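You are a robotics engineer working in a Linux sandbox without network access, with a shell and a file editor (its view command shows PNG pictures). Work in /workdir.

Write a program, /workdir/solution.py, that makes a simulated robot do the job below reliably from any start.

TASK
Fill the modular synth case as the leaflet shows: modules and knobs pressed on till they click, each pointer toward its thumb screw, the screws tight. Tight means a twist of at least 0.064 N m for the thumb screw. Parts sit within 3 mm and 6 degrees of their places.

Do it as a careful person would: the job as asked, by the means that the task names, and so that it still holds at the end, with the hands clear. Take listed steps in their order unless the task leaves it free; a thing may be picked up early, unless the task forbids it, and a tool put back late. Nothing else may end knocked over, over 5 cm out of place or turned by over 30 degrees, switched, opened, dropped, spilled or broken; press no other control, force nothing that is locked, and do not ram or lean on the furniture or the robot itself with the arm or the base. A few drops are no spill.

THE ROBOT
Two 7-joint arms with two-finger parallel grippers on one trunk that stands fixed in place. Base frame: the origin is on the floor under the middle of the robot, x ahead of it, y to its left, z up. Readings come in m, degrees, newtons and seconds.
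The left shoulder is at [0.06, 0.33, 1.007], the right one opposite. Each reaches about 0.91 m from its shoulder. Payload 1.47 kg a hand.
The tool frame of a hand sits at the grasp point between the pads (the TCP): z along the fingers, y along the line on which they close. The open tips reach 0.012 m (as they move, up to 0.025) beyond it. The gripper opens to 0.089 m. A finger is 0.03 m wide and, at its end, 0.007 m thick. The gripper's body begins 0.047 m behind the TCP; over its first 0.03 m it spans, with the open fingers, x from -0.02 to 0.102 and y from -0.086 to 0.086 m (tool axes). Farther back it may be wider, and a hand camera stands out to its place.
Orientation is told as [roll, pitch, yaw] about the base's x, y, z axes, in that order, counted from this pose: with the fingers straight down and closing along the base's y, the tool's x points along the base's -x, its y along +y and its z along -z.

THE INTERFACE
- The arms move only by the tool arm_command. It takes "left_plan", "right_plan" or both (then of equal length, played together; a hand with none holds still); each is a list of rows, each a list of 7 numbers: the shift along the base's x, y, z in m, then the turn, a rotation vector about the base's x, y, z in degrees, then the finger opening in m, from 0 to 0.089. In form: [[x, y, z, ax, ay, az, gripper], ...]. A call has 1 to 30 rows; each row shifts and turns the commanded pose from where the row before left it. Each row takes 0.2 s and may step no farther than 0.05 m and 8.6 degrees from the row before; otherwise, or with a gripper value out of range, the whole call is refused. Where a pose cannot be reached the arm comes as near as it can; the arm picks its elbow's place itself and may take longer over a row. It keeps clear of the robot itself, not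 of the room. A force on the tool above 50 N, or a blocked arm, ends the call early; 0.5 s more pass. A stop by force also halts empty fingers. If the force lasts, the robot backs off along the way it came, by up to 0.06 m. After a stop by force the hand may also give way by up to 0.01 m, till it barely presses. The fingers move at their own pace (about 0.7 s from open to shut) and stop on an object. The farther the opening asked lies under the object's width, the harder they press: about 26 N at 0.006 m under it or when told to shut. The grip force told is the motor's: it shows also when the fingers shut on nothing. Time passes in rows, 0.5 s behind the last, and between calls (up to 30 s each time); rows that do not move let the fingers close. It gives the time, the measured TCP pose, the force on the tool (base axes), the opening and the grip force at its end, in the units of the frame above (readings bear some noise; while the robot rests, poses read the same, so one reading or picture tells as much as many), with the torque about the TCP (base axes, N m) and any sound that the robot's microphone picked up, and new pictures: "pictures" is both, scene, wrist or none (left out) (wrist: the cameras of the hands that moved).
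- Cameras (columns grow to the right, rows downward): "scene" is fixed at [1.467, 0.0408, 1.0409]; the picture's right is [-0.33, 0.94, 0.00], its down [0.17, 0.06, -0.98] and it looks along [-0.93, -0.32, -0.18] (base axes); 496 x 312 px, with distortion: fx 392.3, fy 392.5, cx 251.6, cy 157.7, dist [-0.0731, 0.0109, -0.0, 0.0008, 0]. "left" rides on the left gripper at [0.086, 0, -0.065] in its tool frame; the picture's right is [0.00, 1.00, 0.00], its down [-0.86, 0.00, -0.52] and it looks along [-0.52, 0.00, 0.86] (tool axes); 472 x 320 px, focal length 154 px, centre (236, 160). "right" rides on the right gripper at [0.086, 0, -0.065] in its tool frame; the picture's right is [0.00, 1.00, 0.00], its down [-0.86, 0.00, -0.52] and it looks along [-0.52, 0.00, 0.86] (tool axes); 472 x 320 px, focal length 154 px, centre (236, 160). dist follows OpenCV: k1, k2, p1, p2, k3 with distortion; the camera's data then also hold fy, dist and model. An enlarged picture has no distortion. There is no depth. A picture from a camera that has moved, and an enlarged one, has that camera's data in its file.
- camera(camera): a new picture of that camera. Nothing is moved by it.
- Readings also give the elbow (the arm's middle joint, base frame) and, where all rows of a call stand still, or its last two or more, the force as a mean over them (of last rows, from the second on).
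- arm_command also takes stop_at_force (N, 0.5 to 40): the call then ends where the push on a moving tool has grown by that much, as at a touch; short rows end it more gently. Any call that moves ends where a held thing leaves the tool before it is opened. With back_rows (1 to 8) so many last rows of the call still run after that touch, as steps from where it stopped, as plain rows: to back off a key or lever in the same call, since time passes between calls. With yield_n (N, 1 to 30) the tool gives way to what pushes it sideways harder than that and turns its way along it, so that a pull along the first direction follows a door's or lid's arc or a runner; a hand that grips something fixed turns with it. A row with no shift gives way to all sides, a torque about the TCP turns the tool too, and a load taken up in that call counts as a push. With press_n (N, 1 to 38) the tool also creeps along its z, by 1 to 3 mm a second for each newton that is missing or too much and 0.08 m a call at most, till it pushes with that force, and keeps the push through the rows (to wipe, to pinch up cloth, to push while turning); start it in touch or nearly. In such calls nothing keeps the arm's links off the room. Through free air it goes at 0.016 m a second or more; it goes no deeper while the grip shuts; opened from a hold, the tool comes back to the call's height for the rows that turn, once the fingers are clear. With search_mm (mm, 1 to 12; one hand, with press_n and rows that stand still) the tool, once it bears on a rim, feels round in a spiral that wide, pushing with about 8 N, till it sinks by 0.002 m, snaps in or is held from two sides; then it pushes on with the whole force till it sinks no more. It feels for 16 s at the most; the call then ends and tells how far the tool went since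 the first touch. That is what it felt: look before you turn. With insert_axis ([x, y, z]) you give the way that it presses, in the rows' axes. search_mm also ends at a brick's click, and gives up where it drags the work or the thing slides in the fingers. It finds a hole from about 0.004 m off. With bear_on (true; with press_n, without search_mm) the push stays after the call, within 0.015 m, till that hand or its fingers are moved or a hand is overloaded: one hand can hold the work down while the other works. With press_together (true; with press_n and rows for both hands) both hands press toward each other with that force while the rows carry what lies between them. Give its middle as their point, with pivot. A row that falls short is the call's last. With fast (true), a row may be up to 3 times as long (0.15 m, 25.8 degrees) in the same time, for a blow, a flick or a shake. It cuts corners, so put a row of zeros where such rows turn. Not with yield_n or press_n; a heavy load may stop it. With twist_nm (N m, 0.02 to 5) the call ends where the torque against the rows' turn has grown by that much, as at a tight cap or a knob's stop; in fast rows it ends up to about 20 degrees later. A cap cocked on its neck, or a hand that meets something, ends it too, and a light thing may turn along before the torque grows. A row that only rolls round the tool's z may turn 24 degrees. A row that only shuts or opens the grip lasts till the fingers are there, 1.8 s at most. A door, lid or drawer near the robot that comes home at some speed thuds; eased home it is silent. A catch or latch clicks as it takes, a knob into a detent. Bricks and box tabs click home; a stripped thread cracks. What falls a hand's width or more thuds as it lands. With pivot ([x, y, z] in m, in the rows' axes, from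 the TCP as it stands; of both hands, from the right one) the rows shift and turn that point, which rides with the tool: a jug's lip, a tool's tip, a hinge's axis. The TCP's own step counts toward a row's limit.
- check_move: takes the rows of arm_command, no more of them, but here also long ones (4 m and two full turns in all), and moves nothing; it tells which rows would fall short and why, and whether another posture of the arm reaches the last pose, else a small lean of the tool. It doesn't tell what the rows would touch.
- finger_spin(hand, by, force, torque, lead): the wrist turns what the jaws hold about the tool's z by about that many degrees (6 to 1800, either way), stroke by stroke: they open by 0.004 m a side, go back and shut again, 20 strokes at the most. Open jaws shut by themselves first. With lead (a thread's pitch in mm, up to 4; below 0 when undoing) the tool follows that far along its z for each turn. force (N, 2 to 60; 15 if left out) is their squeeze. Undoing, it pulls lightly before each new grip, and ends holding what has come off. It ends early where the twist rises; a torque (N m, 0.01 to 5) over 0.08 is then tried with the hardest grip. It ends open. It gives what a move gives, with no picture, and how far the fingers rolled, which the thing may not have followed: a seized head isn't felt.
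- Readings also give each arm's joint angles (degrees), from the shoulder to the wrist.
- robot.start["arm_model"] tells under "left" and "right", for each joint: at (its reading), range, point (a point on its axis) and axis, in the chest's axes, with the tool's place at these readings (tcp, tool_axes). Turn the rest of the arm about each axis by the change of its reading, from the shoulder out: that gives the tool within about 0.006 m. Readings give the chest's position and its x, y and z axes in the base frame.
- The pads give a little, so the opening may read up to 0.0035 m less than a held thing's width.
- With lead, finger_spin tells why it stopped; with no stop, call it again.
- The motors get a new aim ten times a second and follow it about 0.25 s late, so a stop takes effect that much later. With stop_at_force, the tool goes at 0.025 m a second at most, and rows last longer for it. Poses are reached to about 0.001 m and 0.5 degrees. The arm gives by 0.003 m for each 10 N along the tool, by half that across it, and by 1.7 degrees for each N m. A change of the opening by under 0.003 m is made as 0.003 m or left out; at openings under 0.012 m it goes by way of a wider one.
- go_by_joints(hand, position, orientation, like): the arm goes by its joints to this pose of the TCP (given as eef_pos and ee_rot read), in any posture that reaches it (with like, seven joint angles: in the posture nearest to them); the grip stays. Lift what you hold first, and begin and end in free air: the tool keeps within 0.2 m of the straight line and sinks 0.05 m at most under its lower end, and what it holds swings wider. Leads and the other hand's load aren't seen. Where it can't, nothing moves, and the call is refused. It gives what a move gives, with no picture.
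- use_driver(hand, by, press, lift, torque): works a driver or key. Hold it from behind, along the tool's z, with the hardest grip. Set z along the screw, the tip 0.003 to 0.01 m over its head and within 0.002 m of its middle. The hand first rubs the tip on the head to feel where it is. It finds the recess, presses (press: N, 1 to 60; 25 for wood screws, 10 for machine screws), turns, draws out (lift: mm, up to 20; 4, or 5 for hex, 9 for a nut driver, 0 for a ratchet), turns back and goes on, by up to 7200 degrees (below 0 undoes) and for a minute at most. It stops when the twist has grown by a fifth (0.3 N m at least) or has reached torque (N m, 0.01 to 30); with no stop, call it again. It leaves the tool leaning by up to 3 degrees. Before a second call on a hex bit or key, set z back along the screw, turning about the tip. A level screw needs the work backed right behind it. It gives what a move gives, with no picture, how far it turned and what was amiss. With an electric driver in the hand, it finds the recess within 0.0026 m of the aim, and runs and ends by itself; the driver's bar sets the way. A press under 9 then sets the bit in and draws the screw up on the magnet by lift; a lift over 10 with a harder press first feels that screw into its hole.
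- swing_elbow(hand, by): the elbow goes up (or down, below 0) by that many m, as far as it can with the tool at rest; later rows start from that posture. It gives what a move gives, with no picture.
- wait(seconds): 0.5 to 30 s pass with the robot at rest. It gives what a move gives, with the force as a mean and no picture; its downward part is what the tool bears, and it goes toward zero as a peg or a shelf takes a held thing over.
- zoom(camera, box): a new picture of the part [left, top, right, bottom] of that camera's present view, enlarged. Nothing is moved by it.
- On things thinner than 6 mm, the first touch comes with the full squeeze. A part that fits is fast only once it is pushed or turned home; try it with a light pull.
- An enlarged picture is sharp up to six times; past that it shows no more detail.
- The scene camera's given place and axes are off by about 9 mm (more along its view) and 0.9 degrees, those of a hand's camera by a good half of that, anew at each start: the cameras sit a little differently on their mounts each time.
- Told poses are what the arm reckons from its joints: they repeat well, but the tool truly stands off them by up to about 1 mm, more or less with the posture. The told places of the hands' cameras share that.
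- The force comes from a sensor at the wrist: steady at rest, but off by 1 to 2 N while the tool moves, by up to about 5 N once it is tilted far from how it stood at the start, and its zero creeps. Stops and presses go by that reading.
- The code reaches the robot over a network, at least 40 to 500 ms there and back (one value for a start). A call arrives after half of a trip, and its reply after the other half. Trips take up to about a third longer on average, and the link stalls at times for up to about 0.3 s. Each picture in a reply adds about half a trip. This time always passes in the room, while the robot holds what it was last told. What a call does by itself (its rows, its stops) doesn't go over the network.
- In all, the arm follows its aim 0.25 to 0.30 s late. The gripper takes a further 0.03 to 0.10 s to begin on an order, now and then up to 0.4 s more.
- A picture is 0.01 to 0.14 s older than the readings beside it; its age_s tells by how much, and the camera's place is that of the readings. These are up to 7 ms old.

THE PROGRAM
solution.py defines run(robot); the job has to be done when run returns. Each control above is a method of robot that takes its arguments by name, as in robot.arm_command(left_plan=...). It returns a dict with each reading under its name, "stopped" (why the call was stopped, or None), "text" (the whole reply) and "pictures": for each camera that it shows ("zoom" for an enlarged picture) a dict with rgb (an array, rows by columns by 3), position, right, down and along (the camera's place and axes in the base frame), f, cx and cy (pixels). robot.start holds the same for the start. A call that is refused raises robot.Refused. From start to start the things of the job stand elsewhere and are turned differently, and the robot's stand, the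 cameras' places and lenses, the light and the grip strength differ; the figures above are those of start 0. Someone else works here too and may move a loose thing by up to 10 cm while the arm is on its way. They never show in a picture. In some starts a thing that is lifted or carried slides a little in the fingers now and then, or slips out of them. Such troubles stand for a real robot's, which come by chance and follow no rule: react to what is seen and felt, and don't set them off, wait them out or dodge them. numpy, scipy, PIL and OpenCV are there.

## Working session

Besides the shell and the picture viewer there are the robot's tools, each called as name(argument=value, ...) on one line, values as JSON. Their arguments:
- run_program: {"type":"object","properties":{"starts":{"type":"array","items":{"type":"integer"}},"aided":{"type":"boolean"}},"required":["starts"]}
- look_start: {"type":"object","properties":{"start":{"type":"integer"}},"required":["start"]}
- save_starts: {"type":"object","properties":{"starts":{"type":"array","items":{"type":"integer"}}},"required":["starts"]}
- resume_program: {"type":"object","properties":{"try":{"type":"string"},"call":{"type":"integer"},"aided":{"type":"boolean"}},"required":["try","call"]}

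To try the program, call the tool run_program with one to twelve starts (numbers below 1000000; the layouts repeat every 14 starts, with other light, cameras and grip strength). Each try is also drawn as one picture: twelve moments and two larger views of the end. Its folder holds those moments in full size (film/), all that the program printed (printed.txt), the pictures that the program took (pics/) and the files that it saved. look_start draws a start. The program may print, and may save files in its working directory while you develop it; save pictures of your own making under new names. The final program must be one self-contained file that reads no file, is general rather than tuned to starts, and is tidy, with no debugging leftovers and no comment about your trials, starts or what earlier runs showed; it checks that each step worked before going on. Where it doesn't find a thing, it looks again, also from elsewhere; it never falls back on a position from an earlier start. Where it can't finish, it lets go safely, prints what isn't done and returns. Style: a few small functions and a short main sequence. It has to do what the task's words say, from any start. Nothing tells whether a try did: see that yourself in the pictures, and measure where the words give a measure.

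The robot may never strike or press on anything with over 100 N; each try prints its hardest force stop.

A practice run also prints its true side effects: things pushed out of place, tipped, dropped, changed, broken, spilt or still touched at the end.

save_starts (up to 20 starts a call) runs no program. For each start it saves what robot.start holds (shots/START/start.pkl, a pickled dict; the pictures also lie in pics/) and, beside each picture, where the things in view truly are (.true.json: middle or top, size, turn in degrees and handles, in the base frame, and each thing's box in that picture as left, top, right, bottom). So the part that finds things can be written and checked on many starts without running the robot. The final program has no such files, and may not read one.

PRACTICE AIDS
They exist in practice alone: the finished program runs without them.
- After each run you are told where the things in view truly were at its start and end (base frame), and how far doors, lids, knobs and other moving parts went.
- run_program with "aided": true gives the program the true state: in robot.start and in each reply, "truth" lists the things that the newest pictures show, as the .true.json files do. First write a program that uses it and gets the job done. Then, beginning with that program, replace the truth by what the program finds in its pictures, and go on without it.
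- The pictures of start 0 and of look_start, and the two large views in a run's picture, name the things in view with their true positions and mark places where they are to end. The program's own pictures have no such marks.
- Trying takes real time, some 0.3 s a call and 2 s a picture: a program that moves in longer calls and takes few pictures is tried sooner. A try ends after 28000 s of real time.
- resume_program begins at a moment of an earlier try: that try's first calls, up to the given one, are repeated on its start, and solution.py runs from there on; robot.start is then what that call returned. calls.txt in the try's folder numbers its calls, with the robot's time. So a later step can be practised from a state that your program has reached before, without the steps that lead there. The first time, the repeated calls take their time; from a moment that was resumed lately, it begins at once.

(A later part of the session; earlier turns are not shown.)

```bash
cd /workdir; cat src/40_plan.py src/45_look.py
```

```text
# ---------------------------------------------------------------- choosing grasps

def faces(name):
    """Where the pads may take a thing: how firmly, a frame with y across them, half sizes along its x and z, and the width."""
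    handle, ends = shift(0, -20, 42), turn(X, 90) @ turn(Y, -90)
    if name in BAYS:
        half = SHAPES[name].halves[0, 0]
        return [(1, handle, 13, 10, 12), (1, handle @ turn(Z, 90), 6, 10, 26), (1, shift(0, 12, 16) @ turn(X, 90), 17, 20, 32),
                *((.5, shift(0, y, 12) @ turn(Z, 90), 13, 12, round(2 * half)) for y in (-28, 28)),
                *((.3, shift(x, 0, 16) @ turn(X, 90), 8, 14, 32) for x in (half - 8, 8 - half) if name != 'noise')]
    if name in KNOBS:
        return [(1, shift(z=8.5), 1, 8.5, 20), (.6, shift(z=8.5) @ ends, 5, 5, 17)]
    return [(1, shift(z=6.5), 1, 5.5, 16), (.3, shift(z=2.5) @ ends, 2, 2, 21)]


def face_grasps(name, face, half_x, half_z, width, step):
    """For each slant of the fingers, the grasps that cover most of a face and keep off the thing and what it rests on."""
    spots = np.array(list(product(np.linspace(-half_x, half_x, 9), [0], np.linspace(-half_z, half_z, 12), [1])))
    hand, tip, floors = hand_shape(width + GAPE), finger_tip(width), np.array([np.eye(4), *rests(name, True)])[:, 2]
    offsets = np.array([shift(x, 0, z - tip) for x, z in product(range(-20, 21), range(-4, 19))])
    ends = np.c_[hand.corners, np.ones(len(hand.corners))][hand.corners[:, 2] > 10]
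    for slant in range(-180, 1 if half_x == 1 else 180, step):
        tools = face @ turn(Y, slant) @ DOWN @ offsets
        x, _, z, _ = (inv(tools) @ face @ spots.T).transpose(1, 0, 2)
        cover = ((abs(x) < 13.5) & (z < tip - 2)).mean(1)
        cover *= separation(tools[:, None] @ hand.frames[:6], hand.halves[:6], [(SHAPES[name], np.eye(4))]) > 2.5
        worth = cover - .002 * np.hypot(x.mean(1), z.mean(1) - tip + 9)
        heights = (floors @ tools @ ends.T).min(2).T
        clear = np.vstack([heights > 2.4, heights > (0 if name in SCREWS else 2.4)])
        sides = [True, x.mean(1) > 10, x.mean(1) < -10][:3 if name not in BAYS and slant % 90 == 0 else 1]
        for k in {np.argmax(worth * a * b * side) for a in clear for b in clear for side in sides}:
            if cover[k] > .3:
                yield tools[k], cover[k] / (1 + (x[k].mean() / 14) ** 2)


@cache
def grasps(name):
    """The tool's poses in the frame of a thing, with the width and the firmness of each; a round face is taken from all sides."""
    found = [(turn(Z, spin) @ tool @ turn(Z, flip), width, firmness * cover)
             for firmness, face, half_x, half_z, width in faces(name)
             for tool, cover in face_grasps(name, face, half_x, half_z, width, 5 if name in BAYS and firmness == 1 else 10)
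             for spin in range(0, 360 if half_x == 1 else 1, 15 if name in KNOBS else 30) for flip in (0, 180)]
    return [np.array(column) for column in zip(*found)]


def strain(arm, name, places, things, usable=True):
    """How awkward each grasp is with the thing at each of the places; infinite where it cannot be used."""
    tools, widths, firmness = grasps(name)
    places = np.array(places)
    cant, rise = (places[:, 2] @ tools[..., k].T for k in (1, 2))
    tilt = np.degrees(np.arccos(-rise.clip(-1, 1)))
    usable = usable & (tilt < (62 if name in KNOBS else 86)) & (abs(cant) < (.7 if name in BAYS else .2))
    cost = np.full(tilt.shape, np.inf)
    for width in set(widths):
        tried = place, grasp = np.nonzero(usable & (widths == width))
        distinct, index = np.unique((places[place] @ tools[grasp]).round(4), axis=0, return_inverse=True)
        room, q = (v[index] for v in arm.rate(distinct, width + GAPE, things))
        cramp = (abs(q[:, [2, 4, 6]] / (100, 100, 150)) ** 2).sum(1) + (40 / q[:, 3]) ** 4 + np.exp(-abs(q[:, 5]) / 12)
        cost[tried] = np.where(room > 1.2, 3 / room.clip(1, 12) + cramp, np.inf)
    return cost + (tilt / 45) ** 2 + 1 / firmness + arm.failures * np.random.default_rng(arm.failures).random(cost.shape)


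def astray(arm, points):
    """How far the points lie outside the area that the things took up at first, where the table may end."""
    return (points[:, :2] @ arm.bench[:, :2].T + arm.bench[:, 2]).max(1)


def free_spot(arm, name, shunned=()):
    """The roomiest place on the table that is handy to the arm."""
    grid = level_grid(arm.grid.mean((0, 1)), (330, 440), 15).reshape(-1, 3)
    grid = grid[astray(arm, grid) < -.6 * SHAPES[name].radius]
    frames = np.array([[shift(*point + 8 * Z)] for point in grid])
    room = separation(frames, np.ones((1, 3)), [*arm.things(name, 'table'), *shunned])
    distance = norm((grid - arm.linkage.shoulder)[:, :2], axis=1)
    return shift(*grid[np.argmax(np.minimum(room - SHAPES[name].radius, 60) - .3 * abs(distance - 540))])


def stages(arm, name, shunned=()):
    """Where a thing may be put down to take it anew, in its usual way first: (what it rests on, its pose on that)."""
    spot = inv(arm.places['table']) @ free_spot(arm, name, shunned)
    ways = rests(name) if name in BAYS and arm.places[name][2, 2] > -.5 else rests(name, True)
    return [('table', spot @ turn(Z, yaw) @ way) for way in ways for yaw in range(0, 360, 30)]


def refuge(arm, name):
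    """What to put the held thing down on, and the tool's pose for that: a free spot, unless it came out of the block."""
    spot, lying = free_spot(arm, name), resting(SHAPES[name], pose(axes=arm.places[name][:3, :3]))
    tools = np.array([spot @ turn(Z, yaw) @ lying @ arm.grasp for yaw in (0, 30, -30, 60, -60, 90, -90)])
    usable = (arm.origin != 'block') & (arm.rate(tools, arm.width + GAPE, arm.things('table'))[0] > 15)
    return ('table', tools[usable.argmax()]) if usable.any() else (arm.origin, arm.places[name] @ arm.grasp)


def plan(arm, name, goals, usable=True):
    """The grasp and the seat for the next carry toward a goal, which takes a usable grasp, and whether that seat is a goal."""
    def costs(seats, usable=True):
        return strain(arm, name, [arm.places[base] @ T for base, T in seats], arm.things(name), usable)

    taking = strain(arm, name, [arm.places[name]], arm.things(name))[0]
    seats, onward, staging = goals, costs(goals, usable & np.isfinite(taking)), None
    for _ in range(4 * np.isfinite(taking).any()):
        seat, grasp = np.unravel_index(np.argmin(taking + onward), onward.shape)
        if np.isfinite(taking[grasp] + onward[seat, grasp]):
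            return grasp, seats[seat], seats is goals
        if staging is None:
            seats, onward = stages(arm, name), costs(goals, usable)
            staging = costs(seats)
        onward = staging + (staging + onward.min(0)).min(1, keepdims=True)
        if np.isinf(onward).all():
            raise Trouble(f'the place for the {name} is out of reach')


def fingertip_pose(arm, name):
    """The pose of the shut hand with its lowest edge on the top of a thing, as near the middle as it reaches, and the posture for it."""
    body = put(arm.places[name] @ SHAPES[name].frames[0], block(*SHAPES[name].halves[0]))
    middle = body.mean(0) + 10 * (name in BAYS) * arm.places[name][:3, 1]
    corner = body[norm((body - arm.linkage.shoulder)[:, :2], axis=1).argmin()]
    slants = product(range(20, 65, 5), [0]) if name in BAYS else product(range(0, 45, 5), (0, 45, -45, 90))
    tools = np.array([lean(heading(middle - arm.linkage.shoulder), tilt, roll) for tilt, roll in slants])
    for spot in np.linspace(middle, corner, 4 if name in BAYS else 1):
        for tool in tools:
            tips = hand_shape(0).corners @ tool[:3, :3].T
            tool[:3, 3] = np.r_[spot[:2], body[:, 2].max()] - tips[tips[:, 2] < tips[:, 2].min() + .5].mean(0)
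        room, q = arm.rate(tools, 0, arm.things(name))
        if room.max() > (2 if name in BAYS else -2):
            best = np.argmax(50 * np.minimum(room, 2) + np.minimum(q[:, 3], 45))
            return tools[best], q[best]
    raise Trouble(f'the {name} is out of reach')


def plan_tow(arm, name):
    """Where the finger tips take a thing, and the shift that draws it, or rolls it, to a roomier and handier place."""
    shape, T, others = SHAPES[name], arm.places[name], arm.things(name, 'table')
    tool, q = fingertip_pose(arm, name)
    ways = np.array([shift(*way) for length in range(10, 160 if name in BAYS else 30, 5) for way in circle(0, 0, 0, length)])
    q, reached = arm.linkage.solve(ways @ shift(z=-3) @ tool, q)
    room = np.where(reached, arm.room(ways @ shift(z=-3) @ tool, q, 0, others), -99)
    room = np.minimum(room + 3, separation(ways[:, None] @ T @ shape.frames, shape.halves, others))
    squeeze = np.minimum.accumulate(room.reshape(-1, 24).clip(None, 4)).ravel()
    ways = ways[:, :3, 3]
    ends = ways + put(T, shape.middle)
    crowd = hidden((ends[:, None] + circle(0, 0, 0, 24)).reshape(-1, 3), 1e5 * Z, others).reshape(-1, 24).mean(1)
    skid = (name not in BAYS) * abs(ways @ T[:3, 2]) / norm(ways, axis=1)
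    distance = norm((ends - arm.linkage.shoulder)[:, :2], axis=1)
    arm.dead_ends.append(put(T, shape.middle))
    novelty = norm(ends[:, None] - arm.dead_ends, axis=2).min(1)
    risk = astray(arm, ends).clip(0) * (distance < 700)
    return tool, ways[np.argmax(10 * squeeze - 100 * crowd - 60 * skid ** 2 - .2 * abs(distance - 540) + .2 * novelty - risk)]


def axial_grasps(name, most):
    """Which grasps slant from the axis of a round thing by no more than that, and have it as near the pads' middle as may be."""
    things = inv(grasps(name)[0])
    slant = np.degrees(np.arccos(-things[:, 2, 2].clip(-1, 1)))
    return (slant < most) & (abs((things @ (0, 0, 8, 1))[:, 0]) < 1.5 + slant / 2)


def holes_handy(arm, cases, reach):
    """Whether the upright hand can turn all screws with the case at each of the poses."""
    holes = cases[:, None] @ np.array([shift(x, SCREW_Y, 40) for x in BAYS.values()])
    clear = separation(holes, np.ones((3, 3)), [(SHAPES['leaflet'], arm.places['leaflet'])]) > 45
    return clear & (norm(holes[..., :2, 3] - arm.linkage.shoulder[:2], axis=2).max(1) < reach)


def case_gaps(arm, cases, name):
    return separation(cases[:, None] @ shift(z=22), np.array([[119, 69, 22]]), [(SHAPES[name], arm.places[name])])


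def cramped(arm, name):
    """Whether a thing lies on the table right beside the case; with a module that matters only where towing has failed."""
    low = put(arm.places[name], SHAPES[name].corners)[:, 2].min() < arm.places['table'][2, 3] + 5
    matters = arm.riders('case') and (name not in BAYS or arm.failures % 2)
    return low and matters and case_gaps(arm, arm.places['case'][None], name)[0] < SHAPES[name].radius


def plan_slide(arm, suits, toll):
    """The poses along the easiest slide of the case to a place that suits, and the small things in its way, each at a toll."""
    lengths, rates = np.arange(0, 300, 8), np.array([0, .15, -.15, .3, -.3, .5, -.5])
    ways = np.array([[[shift(*put(turn(Z, a), d * X)) @ arm.places['case'] @ turn(Z, rate * d) for d in lengths]
                      for rate in rates] for a in range(0, 360, 10)])
    cases, size = ways.reshape(-1, 4, 4), ways.shape[:3]
    cost, swept = np.where(suits(cases).reshape(size), lengths * (1 + 3 * abs(rates[:, None])), np.inf), {}
    for name in set(arm.places) - set(arm.bases) - {'case', 'table', 'wall', 'fence'}:
        gaps = case_gaps(arm, cases, name).reshape(size)
        swept[name] = np.logical_or.accumulate(gaps < np.minimum(12, gaps[..., :1] - .5), 2)
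        cost[swept[name]] += toll if SHAPES[name].radius < 30 else np.inf
    a, rate, end = best = np.unravel_index(cost.argmin(), size)
    if np.isinf(cost[best]):
        raise Trouble('there is no room to draw the case')
    return ways[a, rate, :end + 1], [name for name in swept if swept[name][best]]


# ---------------------------------------------------------------- looking

SURVEY = ((21, 480, 10, (-30, 12)), (3, 480, 10, (-30, 12)), (3, 660, 35, (15,)), (21, 660, 35, (15,)), (39, 660, 35, (15,)),
          (39, 480, 10, (-20, 12)))
TOPS = np.array([0, 16, 39.7])
ON_LEVEL, IN_PLACE = (3, 3, .5, .01, .01, 5), (1, 1, .2, .01, .01, 5)
SLIDES = ((0, 0), (3, 0), (6, 0), (0, 7), (0, -7), (4, 12), (4, -12))


def overhead(arm, azimuth, radius, tilt):
    """A pose of the tool above everything that stands on the table."""
    return shift(*arm.linkage.shoulder) @ turn(Z, azimuth) @ shift(radius, 0, 55) @ lean(0, tilt)


def survey(arm):
    """Pictures of the whole workplace."""
    views = []
    for azimuth, radius, tilt, aims in SURVEY:
        arm.travel(overhead(arm, azimuth, radius, tilt))
        views += [arm.view((arm.tool @ arm.mount)[:3, 3] + put(turn(Z, azimuth), (aim, 0, -100)), 43) for aim in aims]
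    return views


def finger_views(arm):
    """Pictures of the open and of the nearly shut fingers."""
    arm.travel(shift(*arm.linkage.shoulder) @ turn(Z, 45) @ shift(700, 0, -40) @ lean(20, 45))
    arm.grip(WIDEST)
    views = [arm.view(put(arm.tool, (0, y, 4)), 19) for y in (-44, 44)]
    arm.grip(20)
    arm.follow(rest=2)
    views.append(arm.view(put(arm.tool, (0, 0, 19)), 21))
    arm.grip(WIDEST)
    return views


def calibrate(arm, fingers, views, names=()):
    """Corrects the camera's place on the hand, by the fingers and by some things in the views; gives how much higher those are."""
    def scene(x):
        things = [(SHAPES[name], arm.places[name] @ twist(np.r_[u, v, x[6], 0, 0, yaw])) for name, (u, v, yaw) in zip(names, x[7:].reshape(-1, 3))]
        sights = [(view, *view.hand, []) for view in fingers] + [(view, *thing, [view.hand]) for view in views for thing in things]
        return [(view, shape, view.camera @ inv(view.camera @ twist(x[:6])) @ T, others) for view, shape, T, others in sights]

    reaches = (4, 3, 2, 1.5, 1, .6, .4) if names else (12, 8, 8, 4, 4, 2, 2, 1, 1, .5, .5, .3)
    x, share = align(scene, [5, 5, 5, .4, .4, .4] + [3] * (1 + 3 * len(names)), reaches)
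    if share < .35:
        raise Trouble('the camera could not be calibrated')
    arm.mount = arm.mount @ twist(x[:6])
    for view in (*fingers, *views):
        view.camera = view.camera @ twist(x[:6])
    return x[6]


def open_cells(arm, name, grid):
    """The cells on which the middle of a thing may rest: within reach, on a wide top, and clear of all but much smaller things."""
    others = [thing for thing in arm.things(name, *arm.riders(name)) if thing[0].radius > .6 * SHAPES[name].radius]
    borne = hidden(grid.reshape(-1, 3) - 4 * Z, 1e5 * Z, [thing for thing in others if thing[0].radius > 30])
    covered = hidden(grid.reshape(-1, 3) + 3 * Z, 1e5 * Z, others).reshape(grid.shape[:2])
    margin = 1 + 2 * int(6 / norm(grid[0, 1] - grid[0, 0]))
    covered = cv2.dilate(covered.astype(np.uint8), np.ones((margin, margin))) > 0
    return borne.reshape(covered.shape) & ~covered & (norm((grid - arm.linkage.shoulder)[..., :2], axis=2) < 930)


def pointed(view, T):
    """The pose of a knob, turned about its axis till its pointer lies on the spoke of its top that stands out most."""
    spokes = np.stack([circle(0, 0, 17, radius, 120) for radius in range(3, 9)], 1)
    colours = view.sample(view.pixels(put(T, spokes))).mean(1)
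    narrow, wide = (gaussian_filter1d(colours, width, axis=0, mode='wrap') for width in (2, 8))
    return T @ turn(Z, 3 * norm(narrow - wide, axis=1).argmax() - 90)


def best_fit(arm, name, starts, views, spread=ON_LEVEL, axes=np.eye(4)):
    """The pose that fits best, of those reached from the starts, and the share of its edges that agree."""
    riders, fits = arm.riders(name), []
    parts = [(SHAPES[name], np.eye(4)), *((SHAPES[rider], SEATS[rider][1]) for rider in riders if rider in BAYS)]
    reaches = (2, 1.5, 1, .6) if SHAPES[name].radius < 30 else (4, 3, 2, 1.5, 1, 1)[2 * (name in arm.bases):]
    around = arm.things(name, *riders, 'table', 'wall', 'fence') + [(SHAPES[n], arm.tool @ inv(arm.grasp)) for n in {arm.held} - {None, name}]
    for T in starts:
        others = around + [(SHAPES[n], T @ inv(arm.places[name]) @ arm.places[n]) for n in riders if n not in BAYS]
        fits.append(fit(parts, T, views, others, spread, reaches, axes))
        if name in KNOBS and name != arm.held and T[2, 2] > .6:
            fits.append(fit(parts, pointed(views[0], fits[-1][0]), views, others, spread, reaches, axes))
    fits.append((None, 0))
    return fits[np.argmax([share + .03 * (rank == 0) for rank, (_, share) in enumerate(fits)])]


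def sightings(arm, name, chart, ways, most, apart=25, free=True):
    """The best scores and poses of a thing in a chart. The leaflet faces the work; some things look alike from both ends."""
    found = chart.candidates(SHAPES[name], ways, free & open_cells(arm, name, chart.grid), apart)
    if name == 'leaflet':
        found = ((score, T) for score, T in found if put(inv(T), chart.grid.mean((0, 1)))[2] > 0)
    found = list(islice(found, most))
    if name in ('case', 'block'):
        found = [(score, T @ turn(Z, flip)) for score, T in found[:1] for flip in (0, 180)]
    if name == 'block' and name in arm.places:
        found = [(score, T) for score, T in found if T[:3, 0] @ arm.places[name][:3, 0] > 0]
    if name in KNOBS and name in arm.places:
        found = [(score, T @ shift(z=17) @ DOWN if T[:2, 2] @ arm.places[name][:2, 2] < -.2 else T) for score, T in found]
    return found


def ranked(arm, name, views, found):
    """The poses of the sightings, the likeliest first; a screw is too small for its edges to be told in a survey."""
    worth = [score * (1 if name in SCREWS else best_fit(arm, name, [T], views)[1] ** 2) for score, T in found]
    return [found[k][1] for k in np.argsort(worth)[::-1]]


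def take_stock(arm, views, names):
    """Finds things that rest on the table, roughly."""
    chart = Chart(views, arm.grid, arm.white)
    for name in names:
        found = sightings(arm, name, chart, rests(name)[:3 if name in BAYS else 1], 1 if name == 'leaflet' else 10)
        if not found:
            raise Trouble(f'the {name} was not found')
        T = ranked(arm, name, views, found)[0]
        arm.places[name] = best_fit(arm, name, [T], views)[0] if name == 'case' else T


def find_table(arm, views):
    """Finds the table's height, at which the views of the case agree best."""
    def sharpness(z):
        grid = level_grid(np.r_[arm.places['case'][:2, 3], z], (150, 150), 2.5)
        return Chart(views, grid, arm.white).match(SHAPES['case'], np.eye(4))[0].max()

    arm.grid[..., 2] = arm.places['table'][2, 3] = rough = rough_height(views, arm.grid)
    take_stock(arm, views, ['case'])
    arm.grid[..., 2] = arm.places['table'][2, 3] = max(rough + np.arange(-28, 29, 4), key=sharpness)


def close_view(arm, name, side=0):
    """Goes to where the camera looks down on a thing, from some side, and takes a picture of it, if it can get there."""
    shape = SHAPES[name]
    middle = put(arm.places[name], shape.middle)
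    azimuth, back = heading(middle - arm.linkage.shoulder), shift(-40, 0, -110 - shape.radius / 3)
    tools = arm.raised([shift(*middle) @ lean(azimuth + a, tilt, side) @ back for tilt in (15, 0, 30, -15, 45, 60) for a in (0, -45)])
    q, good = arm.linkage.solve(tools)
    good &= arm.room(tools, q, arm.opening, arm.things()) > 15
    if good.any():
        roomy = arm.room(tools, q, arm.opening, arm.things(*LOOSE, 'table')) > 40
        arm.travel(tools[np.argmax(good * (1 + 2 * roomy + (q[:, 3] < 155)))])
        return arm.view(middle, shape.radius + 20)


def refit(arm, name, view):
    """Corrects the recorded place of a thing by a view, which has to show it, or the case that it sits in, there."""
    T, share = best_fit(arm, name, [arm.places[name]], [view], IN_PLACE)
    if share > .55:
        arm.note(name, T)
    elif arm.bases.get(name) == 'case':
        refit(arm, 'case', view)
    else:
        raise Trouble(f'the {name} is no longer where it was')


def recognise(arm, name, view):
    """The pose near its recorded place at which a close view shows a thing best, and the share of its edges that agree.

    From above, a screw on its tip looks much like one on its head, so that rare way is weighed only after failures."""
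    shape, T = SHAPES[name], arm.places[name]
    if name in arm.bases:
        return best_fit(arm, name, [T], [view], IN_PLACE)
    ways = rests(name)[:-1] if name in SCREWS and arm.failures < 2 else rests(name)
    tops = arm.grid[0, 0, 2] + TOPS
    middle = np.r_[put(T, shape.middle)[:2], tops[np.argmin(abs(tops - put(T, shape.corners)[:, 2].min()))]]
    chart = Chart([view], level_grid(middle, [shape.radius + 25] * 2, 1 if shape.radius < 30 else 2), arm.white)
    found = [s for way in ways for s in sightings(arm, name, chart, [way], 4, shape.radius / 12, norm(chart.grid - middle, axis=2) < 30)]
    return best_fit(arm, name, [*(start for _, start in sorted(found, key=lambda s: -s[0])), T], [view])


def tumbled(arm, name, views):
    """The like for a thing that may lie on others or lean on them, by views from two sides."""
    shape, T = SHAPES[name], arm.places[name]
    size, starts = shape.radius / 7, [T]
    tilts = [turn(axis, 40) for axis in circle(0, 0, 0, 1, 8)] + [turn(Y, angle) for angle in (140, 180, 220)]
    ways = rests(name) + [resting(shape, tilt) for tilt in tilts]
    for top, view in product(arm.grid[0, 0, 2] + np.arange(0, 40, 13), views):
        chart = Chart([view], level_grid(np.r_[put(T, shape.middle)[:2], top], [shape.radius + 25] * 2, 1 if size < 4 else 3), arm.white)
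        found = [sighting for way in ways for sighting in islice(chart.candidates(shape, [way], True, size), 1)]
        starts += [start for _, start in sorted(found, key=lambda sighting: -sighting[0])[:7]]
    spread = (size, size, 10, 20, 20, 10)
    starts = np.array([fit([(shape, np.eye(4))], start, views, [], spread, size * np.array([1.5, 1, 1, .7, .5]))[0] for start in starts])
    bearers = [thing for thing in arm.things(name) if thing[0].radius > 30]
    touching = abs(separation(starts[:, None] @ shape.frames, shape.halves, bearers)) < 7
    return best_fit(arm, name, starts[touching], views, spread)


def inspections(arm, name):
    """The fits of a thing near its recorded place: by a close view from one side, from another, and by both."""
    views = []
    for view in filter(None, (close_view(arm, name, side) for side in (0, 60))):
        views.append(view)
        yield recognise(arm, name, view)
    if len(views) == 2 and name in (*BAYS, *KNOBS) and name not in arm.bases:
        yield tumbled(arm, name, views)


def confirm(arm, name, guesses, sure, fair=.6):
    """Whether a thing is near one of the guessed poses; has a close look at each till it is sure."""
    best, found = arm.places[name], False
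    for guess in guesses:
        arm.note(name, guess)
        for T, share in inspections(arm, name):
            if share > sure:
                arm.note(name, T)
                return True
            if share > fair:
                best, fair, found = T, share, True
    arm.note(name, best)
    return found


def guesses(arm, name):
    """Where a loose thing may be: at its recorded place, else at the likeliest spots on the table and on top of the other things."""
    yield arm.places[name]
    views, found = survey(arm), []
    for top in TOPS[:1 if name in ('case', 'block') else 3]:
        found += sightings(arm, name, Chart(views, arm.grid + top * Z, arm.white), rests(name), 8)
    yield from ranked(arm, name, views, found)[:5]


def locate(arm, name):
    """Measures the place of a thing, and searches for it where it is not."""
    if name in arm.bases:
        if confirm(arm, name, [arm.places[name]], .55):
            return
        locate(arm, arm.bases[name])
        if confirm(arm, name, [arm.places[name]], .55):
            return
        del arm.bases[name]
    if not confirm(arm, name, guesses(arm, name), .7):
        raise Trouble(f'the {name} was not found')


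def check_hold(arm):
    """Measures how the held thing sits in the fingers; it may have sagged or swung between the pads."""
    shape, T = SHAPES[arm.held], arm.tool @ inv(arm.grasp)
    view = arm.view(put(T, shape.middle), shape.radius + 8)
    pads = arm.tool @ shift(z=18)
    starts = [shift(z=-sag) @ pads @ turn(Y, swing) @ inv(pads) @ T for sag, swing in SLIDES]
    spread = (.2, .3, 3, 1, 2, 3) if arm.held in KNOBS else (3, .3, 3, 1.5, 8, 3)
    T, share = best_fit(arm, arm.held, starts, [view], spread, turn(Z, heading(pads[:3, 1]) - 90))
    if share < (.6 if arm.held in BAYS else .5) or abs(arm.opening - arm.width) > 2.2:
        raise Trouble(f'the {arm.held} does not sit well in the fingers')
    arm.grasp = inv(T) @ arm.tool
```

```bash
cd /workdir; cat src/50_skills.py src/60_main.py; cat dev/trace.py
```

```text
# ---------------------------------------------------------------- handling

def lower(arm, goal, force=3):
    """Goes gently to a pose, and gives how far short of it a touch stopped the hand."""
    stopped = arm.follow(goal, pace=5, rest=2, stop_at_force=force)['stopped']
    if stopped and arm.held and arm.opening < 5:
        raise Trouble(f'the {arm.held} slipped out')
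    return norm(gap(arm.tool, goal)[:3]) if stopped else 0


def press(arm, force):
    arm.follow(shift(z=-45) @ arm.tool, pace=4, stop_at_force=force)


def take(arm, name, grasp):
    """Takes hold of a thing, after a last look at it from just above."""
    tool, width, _ = (column[grasp] for column in grasps(name))
    across = (arm.places[name] @ tool)[:3, 1]
    above = shift(*35 * (Z - across[2] * across)) @ arm.places[name] @ tool
    arm.travel(above)
    arm.grip(width + GAPE)
    arm.settle(above)
    refit(arm, name, arm.view(put(arm.places[name], SHAPES[name].middle), SHAPES[name].radius + 10))
    feel = 2.5 * (name in SCREWS and name not in arm.bases)
    if lower(arm, shift(z=-feel) @ arm.places[name] @ tool) > 2.5 + feel:
        raise Trouble(f'the hand met something on its way to the {name}')
    arm.grip(0)
    if abs(arm.opening - width) > 2.2:
        raise Trouble(f'the fingers did not get the {name}')
    arm.held, arm.grasp, arm.width = name, tool, width


def let_go(arm):
    """Eases the arm, opens the fingers a little and rises."""
    arm.follow(rest=3, yield_n=2)
    arm.held = None
    arm.grip(min(arm.opening + GAPE, WIDEST))
    arm.follow(shift(z=25) @ arm.tool, pace=10)


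def release(arm, base):
    """Leaves the held thing where it is, resting on the base."""
    arm.note(arm.held, arm.tool @ inv(arm.grasp))
    if base != 'table':
        arm.bases[arm.held] = base
    let_go(arm)


def hover(arm, base, seat):
    """Brings the held thing over its seat, looks at both, and gives the tool's pose for having it in the seat."""
    above = shift(z=48 if arm.held in BAYS else 24)
    arm.travel(arm.places[base] @ seat @ arm.grasp, skim=True)
    check_hold(arm)
    arm.settle(above @ arm.places[base] @ seat @ arm.grasp)
    if base != 'table':
        refit(arm, base, arm.view(put(arm.places[base], SHAPES[base].middle), SHAPES[base].radius))
        check_hold(arm)
    goal = arm.places[base] @ seat @ arm.grasp
    arm.settle(above @ goal)
    return goal


def set_down(arm, goal):
    """Puts the held thing on the table."""
    if lower(arm, shift(z=-4) @ goal) > 12:
        raise Trouble(f'the {arm.held} did not get down on the table')
    release(arm, 'table')


def touch_top(arm, name, tool):
    """Sets the tips of the shut fingers on the top of a thing."""
    arm.travel(tool)
    arm.grip(0)
    arm.settle(shift(z=12) @ tool)
    if not lower(arm, shift(z=-20) @ tool):
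        raise Trouble(f'the fingers missed the {name}')


def tow(arm, name):
    """Draws a thing that no grasp reaches to a better place, with the finger tips on its top."""
    tool, way = plan_tow(arm, name)
    touch_top(arm, name, tool)
    start = shift(z=-3) @ arm.tool
    arm.follow(start, shift(*way) @ start, pace=4, stop_at_force=20)
    arm.note(name, shift(*gap(start, arm.tool)[:2] * (1 if name in BAYS else .6)) @ arm.places[name])
    let_go(arm)


def draw_case(arm, way):
    """Slides the case through some poses by the handle of the module nearest to its middle, and presses that home again."""
    name = min(BAYS.keys() & arm.riders('case'), key=lambda module: abs(BAYS[module]))
    seat = inv(way[0]) @ arm.places[name]
    cost = strain(arm, name, way[:1] @ seat, arm.things(name))
    cost += strain(arm, name, way[-1:] @ seat, arm.things('case', *arm.riders('case')))
    if np.isinf(cost.min()):
        raise Trouble('no grasp draws the case')
    take(arm, name, cost.argmin())
    arm.move(*way[1:] @ inv(way[0]) @ arm.tool, pace=9, rest=3)
    arm.note('case', way[-1])
    arm.follow(rest=3, yield_n=2)
    press(arm, 25)
    let_go(arm)


def dislodge(arm, name):
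    """Makes a thing easier to get at: draws the case away from it, or else tows it."""
    if cramped(arm, name):
        draw_case(arm, plan_slide(arm, lambda cases: case_gaps(arm, cases, name) > SHAPES[name].radius + 22, np.inf)[0])
        locate(arm, 'case')
    else:
        tow(arm, name)


def deliver(arm, name, goals, usable=True):
    """Takes a thing, setting it down and taking it anew as needed, till it hangs over a goal; gives the tool's pose there."""
    stuck = arm.failures in (3, 5) and name not in arm.bases
    for hopeless in [stuck] + 5 * [False]:
        locate(arm, name)
        carry = not hopeless and plan(arm, name, goals, usable)
        if not carry:
            dislodge(arm, name)
            continue
        grasp, (base, seat), last = carry
        take(arm, name, grasp)
        arm.origin = arm.bases.pop(name, 'table')
        arm.move(shift(z=15) @ arm.tool, pace=5)
        goal = hover(arm, base, seat)
        if last:
            return goal
        set_down(arm, goal)
    raise Trouble(f'the {name} was taken anew too often')


def feel(arm, force):
    """Feels round with the held thing till it sinks into its hole."""
    arm.follow(rest=2, press_n=force, search_mm=3, insert_axis=[0, 0, -1])


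def recover(arm):
    """After a trouble: puts down what is still held, or notes where it fell, and gets clear."""
    arm.follow(rest=2)
    name = arm.held
    if name and name not in arm.bases and arm.opening > 5:
        arm.move(shift(z=15) @ arm.tool, pace=5)
        base, goal = refuge(arm, name)
        arm.travel(goal)
        lower(arm, shift(z=-4) @ goal)
        return release(arm, base)
    if name and name not in arm.bases:
        fall = np.array([shift(z=-depth) @ arm.tool @ inv(arm.grasp) for depth in range(200)])
        arm.note(name, fall[np.argmax(separation(fall[:, None] @ SHAPES[name].frames, SHAPES[name].halves, arm.things()) < 3)])
    let_go(arm)


# ---------------------------------------------------------------- the steps of the job

def clicked(arm):
    return arm.sounds.rfind('snap') > arm.sounds.rfind('pop')


def plug_in(arm, name):
    """Presses a module into its bay till it clicks."""
    base, seat = SEATS[name]
    locate(arm, 'case')
    goal = deliver(arm, name, [(base, seat)])
    arm.sounds = ''
    on_rim = lower(arm, goal) > 18
    for force in (25, 32, 38):
        if on_rim:
            feel(arm, force)
        if not clicked(arm):
            press(arm, force)
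        on_rim = not clicked(arm)
    if 'snap' in arm.sounds:
        release(arm, base)
    if not clicked(arm):
        raise Trouble(f'the {name} did not click')


def push_on(arm, name):
    """Sets a knob on its shaft and presses on its top till it clicks; pressed by its sides it would slide in the fingers."""
    base, seat = SEATS[name]
    if arm.failures % 2:
        bring_case(arm)
    else:
        locate(arm, 'case')
    goal = deliver(arm, name, [(base, seat)], axial_grasps(name, 25))
    arm.sounds = ''
    if lower(arm, goal) > 4:
        feel(arm, 10)
    if gap(goal, arm.tool)[2] > 5:
        raise Trouble(f'the {name} did not get on its shaft')
    release(arm, base)
    touch_top(arm, name, fingertip_pose(arm, name)[0])
    for force in (18, 26, 34):
        if not clicked(arm):
            press(arm, force)
    let_go(arm)
    if not clicked(arm):
        raise Trouble(f'the {name} did not click')


def sits_well(arm, name):
    """Looks whether a part is in its seat and, unless it is a screw, turned the right way."""
    base, seat = SEATS[name]
    locate(arm, 'case')
    arm.note(name, arm.places[base] @ seat)
    arm.bases[name] = base
    locate(arm, name)
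    return near(arm.places[name], arm.places[base] @ seat, 4, 181 if name in SCREWS else 4)


def stand(arm, name):
    """Stands a screw in a free hole of the block, the farthest first, so that it can be taken from above."""
    locate(arm, 'block')
    taken = [put(inv(arm.places['block']) @ arm.places[other], (0, 0, 0))[0] for other in set(arm.riders('block')) - {name}]
    holes = [shift(x, 0, 16) for x in (-36, 0, 36) if all(abs(x - other) > 18 for other in taken)]
    holes.sort(key=lambda hole: -norm((arm.places['block'] @ hole)[:3, 3] - arm.linkage.shoulder))
    hole = holes[arm.failures // 2 % len(holes)]
    goal = deliver(arm, name, [('block', hole @ shift(z=-3) @ turn(Z, a) @ turn(Y, 5) @ shift(z=4)) for a in range(0, 360, 15)])
    if lower(arm, goal) > 3 and lower(arm, goal) > 4:
        raise Trouble(f'the {name} did not get into the block')
    release(arm, 'block')
    arm.note(name, arm.places['block'] @ hole)
    locate(arm, name)
    if name not in arm.bases:
        raise Trouble(f'the {name} fell off the block')


def bring_case(arm):
    """Draws the case to where the upright hand reaches all screw holes, after clearing its way."""
    for _ in range(8):
        locate(arm, 'case')
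        if holes_handy(arm, arm.places['case'][None], SPIN_REACH)[0]:
            return
        way, blockers = plan_slide(arm, lambda cases: holes_handy(arm, cases, SPIN_REACH - 14), 150)
        for name in blockers:
            set_down(arm, deliver(arm, name, stages(arm, name, [(SHAPES['case'], T) for T in way[::-2]])[:12]))
        if not blockers:
            draw_case(arm, way)
    raise Trouble('the case did not come near enough')


def catches(arm):
    """Gives the held screw a first turn, and tries by a light pull whether the thread has taken it."""
    arm.follow(arm.tool @ inv(arm.grasp) @ turn(Z, -50) @ arm.grasp, rest=1)
    before = arm.tool
    arm.follow(shift(z=12) @ before, pace=1.5, stop_at_force=4)
    return gap(before, arm.tool)[2] < 1.5


def fasten(arm, name):
    """Screws a thumb screw into its module till it is tight."""
    base, seat = SEATS[name]
    if arm.bases.get(name) != 'block':
        stand(arm, name)
    bring_case(arm)
    goal = deliver(arm, name, [(base, seat @ turn(Z, a)) for a in range(0, 360, 30)], axial_grasps(name, 1))
    for missed in range(3):
        if lower(arm, goal) > 7 or missed:
            feel(arm, 8)
        if catches(arm):
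            break
        arm.settle(shift(z=14) @ goal)
    else:
        raise Trouble(f'the {name} did not find its thread')
    for _ in range(5):
        stopped = arm.do('finger_spin', hand='right', by=1800, lead=.7, torque=.1)['stopped']
        if 'rose to the torque' in str(stopped):
            arm.asked = arm.opening
            return release(arm, base)
        if arm.opening < 5:
            break
    raise Trouble(f'the {name} did not get tight')


# ---------------------------------------------------------------- the job

def park(arm):
    """Takes the left hand out of the way, and the right one up over the table."""
    step = (np.array([.35, .45, 1.1]) - arm.robot.start['left_eef_pos']) / 16
    arm.do('arm_command', left_plan=[[*step.tolist(), 0, 0, 0, WIDEST / 1000]] * 16)
    arm.follow(pose(overhead(arm, 21, 480, 10)[:3, 3], arm.tool[:3, :3]))


def get_ready(arm):
    """Calibrates the camera, and finds the table and what stands on it."""
    shoulder = arm.linkage.shoulder
    arm.places = {'table': shift(z=shoulder[2] - 80)}
    fingers, views = finger_views(arm), survey(arm)
    calibrate(arm, fingers, views)
    arm.white, arm.grid = white_of(views), level_grid(shoulder + (620, 170, 0), (330, 440), 2.5)
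    find_table(arm, views)
    for _ in range(2):
        arm.places = {'table': arm.places['table']}
        take_stock(arm, views, ['leaflet'])
        arm.places['wall'] = shift(*arm.places['leaflet'][:3, 3]) @ turn(Z, 90 * round(heading(arm.places['leaflet'][:, 0]) / 90))
        arm.places['fence'] = arm.places['wall'] @ rests('leaflet')[0]
        take_stock(arm, views, LOOSE)
        arm.grid[..., 2] = arm.places['table'][2, 3] = arm.places['case'][2, 3] + calibrate(arm, fingers, views, ('case', 'block'))
    for name in (*KNOBS, *SCREWS):
        with suppress(Trouble):
            locate(arm, name)
    arm.bench = ConvexHull(np.vstack([put(arm.places[name], SHAPES[name].corners) for name in LOOSE])[:, :2]).equations


def insist(arm, step, *arguments):
    """Does a step, and does it anew after a trouble."""
    for arm.failures in range(7):
        try:
            if arm.failures:
                recover(arm)
            return step(arm, *arguments)
        except Trouble as trouble:
            last = trouble
    raise last


def mount(arm, name):
    """Puts a part in its seat, unless it is fast there already, and checks it."""
    if name not in arm.fast:
        (plug_in if name in BAYS else fasten if name in SCREWS else push_on)(arm, name)
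        arm.fast.add(name)
    if not sits_well(arm, name):
        arm.fast.remove(name)
        raise Trouble(f'the {name} does not sit well')


def try_each(arm, step, names):
    """Does a step with each thing; gives those for which it failed, as the others may have been in their way."""
    left = []
    for name in names:
        try:
            insist(arm, step, name)
        except Trouble:
            insist(arm, recover)
            left.append(name)
    return left


def withdraw(arm):
    """Puts down what is still held and takes the hand up, clear of everything."""
    with suppress(Trouble):
        recover(arm)
    with suppress(Trouble):
        if arm.held:
            lower(arm, shift(z=-arm.cruise()) @ arm.tool)
            let_go(arm)
        arm.travel(overhead(arm, 21, 480, 10))


def run(robot):
    arm = Arm(robot)
    try:
        park(arm)
        insist(arm, get_ready)
        for name in BAYS:
            insist(arm, mount, name)
        try_each(arm, stand, reversed(SCREWS))
        for name in (*try_each(arm, mount, SCREWS), *KNOBS):
            insist(arm, mount, name)
    except Trouble as trouble:
        print(f'Stopped, as {trouble}. Not done:', ', '.join(name for name in SEATS if name not in arm.fast))
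    withdraw(arm)


# ---- development tracing
import time as _time, traceback as _tb, pickle as _pickle
np.set_printoptions(precision=1, suppress=True, linewidth=220)
_S = dict(n=0, calls=0, clock=0, log=[], ims=[])
def _say(*a): _S['log'].append(f"[{_S['calls']} t{_S['clock']:.0f}] " + ' '.join(str(v) for v in a))
class _Robot:
    def __init__(s, r): s._r = r; s.start = r.start; s.Refused = r.Refused
    def __getattr__(s, k):
        f = getattr(s._r, k)
        def g(**a):
            _S['calls'] += 1
            arm = _S.get('arm')
            if k == 'go_by_joints' and 'leaflet' in arm.places:
                q = np.linspace(arm.joints, a['like'], 15); P = arm.linkage.forward(q)[0]
                _say('  SWING', arm.joints.round(), np.round(a['like']), 'dev', norm(P[:, :3, 3] - arm.tool[:3, 3], axis=1).max().round(), 'room', arm.room(P, q, arm.opening, arm.things(), arm.load()).min().round(), 'leaf', arm.room(P, q, arm.opening, arm.things(*LOOSE, 'table')).min().round())
                a0 = dict(a)
            r = f(**a); _S['clock'] = r.get('clock', _S['clock'])
            opts = {n: v for n, v in a.items() if 'plan' not in n and k != 'go_by_joints'}
            if k != 'zoom' and (r.get('stopped') or r.get('heard') or k != 'arm_command' or 'press_n' in a or 'yield_n' in a or max(map(abs, r['right_contact_force'])) > 5):
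                _say('  *', k, opts, '| stop:', (r.get('stopped') or '').replace('(right hand)', '').replace('the force on the tool changed by as much as was asked', 'touch').split('; the commanded')[0], '| heard:', r.get('heard'), 'F', r.get('right_contact_force'), 'T', r.get('right_torque'), 'p', r.get('right_eef_pos'), 'w', r.get('right_gripper_width'), 'q', r.get('right_joint angles'),
                     {n: v for n, v in r.items() if not n.startswith(('left', 'right', 'chest', 'stopped')) and n not in ('text', 'pictures', 'clock', 'stopped', 'heard', 'truth')})
            return r
        return g
def _wrap(name):
    f = globals()[name]
    def g(arm, *a, **k):
        _say(name, *[v if isinstance(v, (str, int, float, np.integer)) else '' for v in a], 'q', arm.joints.round())
        try: return f(arm, *a, **k)
        except Trouble as e:
            if not hasattr(e, 'told'): _say('!! TROUBLE', e); e.told = 1; _S.setdefault('troubles', []).append(f"[{_S['calls']}] {str(e).replace('(right hand)', '').split('; the comm')[0]}")
            raise
    globals()[name] = g
for _n in ('survey', 'locate', 'set_down', 'let_go', 'plug_in', 'push_on', 'fasten', 'stand', 'bring_case', 'draw_case', 'tow', 'recover', 'sits_well'):
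    if _n in globals(): _wrap(_n)
_best_fit = best_fit
def best_fit(arm, name, starts, views, *a, **k):
    T, share = _best_fit(arm, name, starts, views, *a, **k)
    ref = arm.tool @ inv(arm.grasp) if name == arm.held else arm.places.get(name)
    _S['n'] += 1
    if T is None: _say('  fit', _S['n'], name, 'no candidate')
    else: _say('  fit', _S['n'], name, 'held' * (name == arm.held), f'{share:.2f}', put(T, SHAPES[name].middle), 'd', '' if ref is None else gap(ref @ shift(*SHAPES[name].middle), T @ shift(*SHAPES[name].middle)))
    if len(views) == 1:
        v = views[0]; im = np.ascontiguousarray(v.rgb.astype(np.uint8))
        if T is not None:
            for u, w in v.pixels(put(T, outline(SHAPES[name], T, v.camera[:3, 3], [v.hand])[:, 0])):
                if abs(u) < 3000 and abs(w) < 3000: cv2.circle(im, (int(u * 8), int(w * 8)), 7, (255, 0, 255), -1, cv2.LINE_AA, 3)
        cv2.putText(im, f"{_S['n']} {name} {share:.2f}", (4, 16), 0, .55, (255, 255, 0), 2)
        _S['ims'].append(dict(n=_S['n'], name=name, jpg=cv2.imencode('.jpg', im[..., ::-1])[1], raw=cv2.imencode('.jpg', v.rgb.astype(np.uint8)[..., ::-1], [1, 95])[1], f=v.f, centre=v.centre, camera=v.camera, tool=arm.tool, opening=arm.opening,
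                              T=T, starts=list(starts), args=a, places=dict(arm.places), held=arm.held, grasp=arm.grasp, white=arm.white, share=share))
    return T, share
_plan = plan
def plan(arm, name, goals, *a, **k):
    t = _time.time()
    r = _plan(arm, name, goals, *a, **k)
    if not r: _say('plan', name, 'none'); return r
    g, (base, seat), last = r
    G, w, c = [v[g] for v in grasps(name)]; A = arm.places[name] @ G; B = arm.places[base] @ seat @ G
    tl = lambda T: round(np.degrees(np.arccos(np.clip(-T[2, 2], -1, 1))))
    _say('plan', name, f'w{w:.0f} c{c:.2f} t{tl(A)}@{heading(A[:3,2]):.0f} > t{tl(B)}@{heading(B[:3,2]):.0f}', base, B[:3, 3], last, f'{_time.time() - t:.1f}s')
    return r
_Arm = Arm
class Arm(_Arm):
    def __init__(s, r): super().__init__(r); _S['arm'] = s
_survey = survey
def survey(arm):
    views = _survey(arm)
    _S.setdefault('surveys', []).append(dict(call=_S['calls'], views=[dict(raw=cv2.imencode('.jpg', v.rgb.astype(np.uint8)[..., ::-1], [1, 95])[1], f=v.f, centre=v.centre, camera=v.camera, tool=v.hand[1], opening=88, view=v if 'surveys' not in _S or not _S['surveys'] else None) for v in views]))
    return views
_sits_well = sits_well
def sits_well(arm, name):
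    r = _sits_well(arm, name); b, S = SEATS[name]
    _S.setdefault('seats', {})[name] = gap(arm.places[b] @ S, arm.places[name])[[0, 1, 5]].round(1).tolist()
    return r
def _post(arm): pass
_run = run
def run(robot):
    try: _run(_Robot(robot)); _post(_S['arm'])
    except Exception as e:
        _say(_tb.format_exc()); print('EXC', repr(e)[:200])
    print(_S.get('seats'))
    print('troubles:', _S.get('troubles'), 'clock', _S['clock'], 'calls', _S['calls'])
    open('trace.txt', 'w').write('\n'.join(_S['log']) + '\n')
    _pickle.dump(_S['ims'], open('ims.pkl', 'wb'))
    for S in _S.get('surveys', []):
        for v in S['views']:
            view = v.pop('view')
            if view: v['camera'] = view.camera
    _pickle.dump(_S.get('surveys', []), open('surveys.pkl', 'wb'))
    import resource; print('MB', resource.getrusage(resource.RUSAGE_SELF).ru_maxrss // 1024)
```

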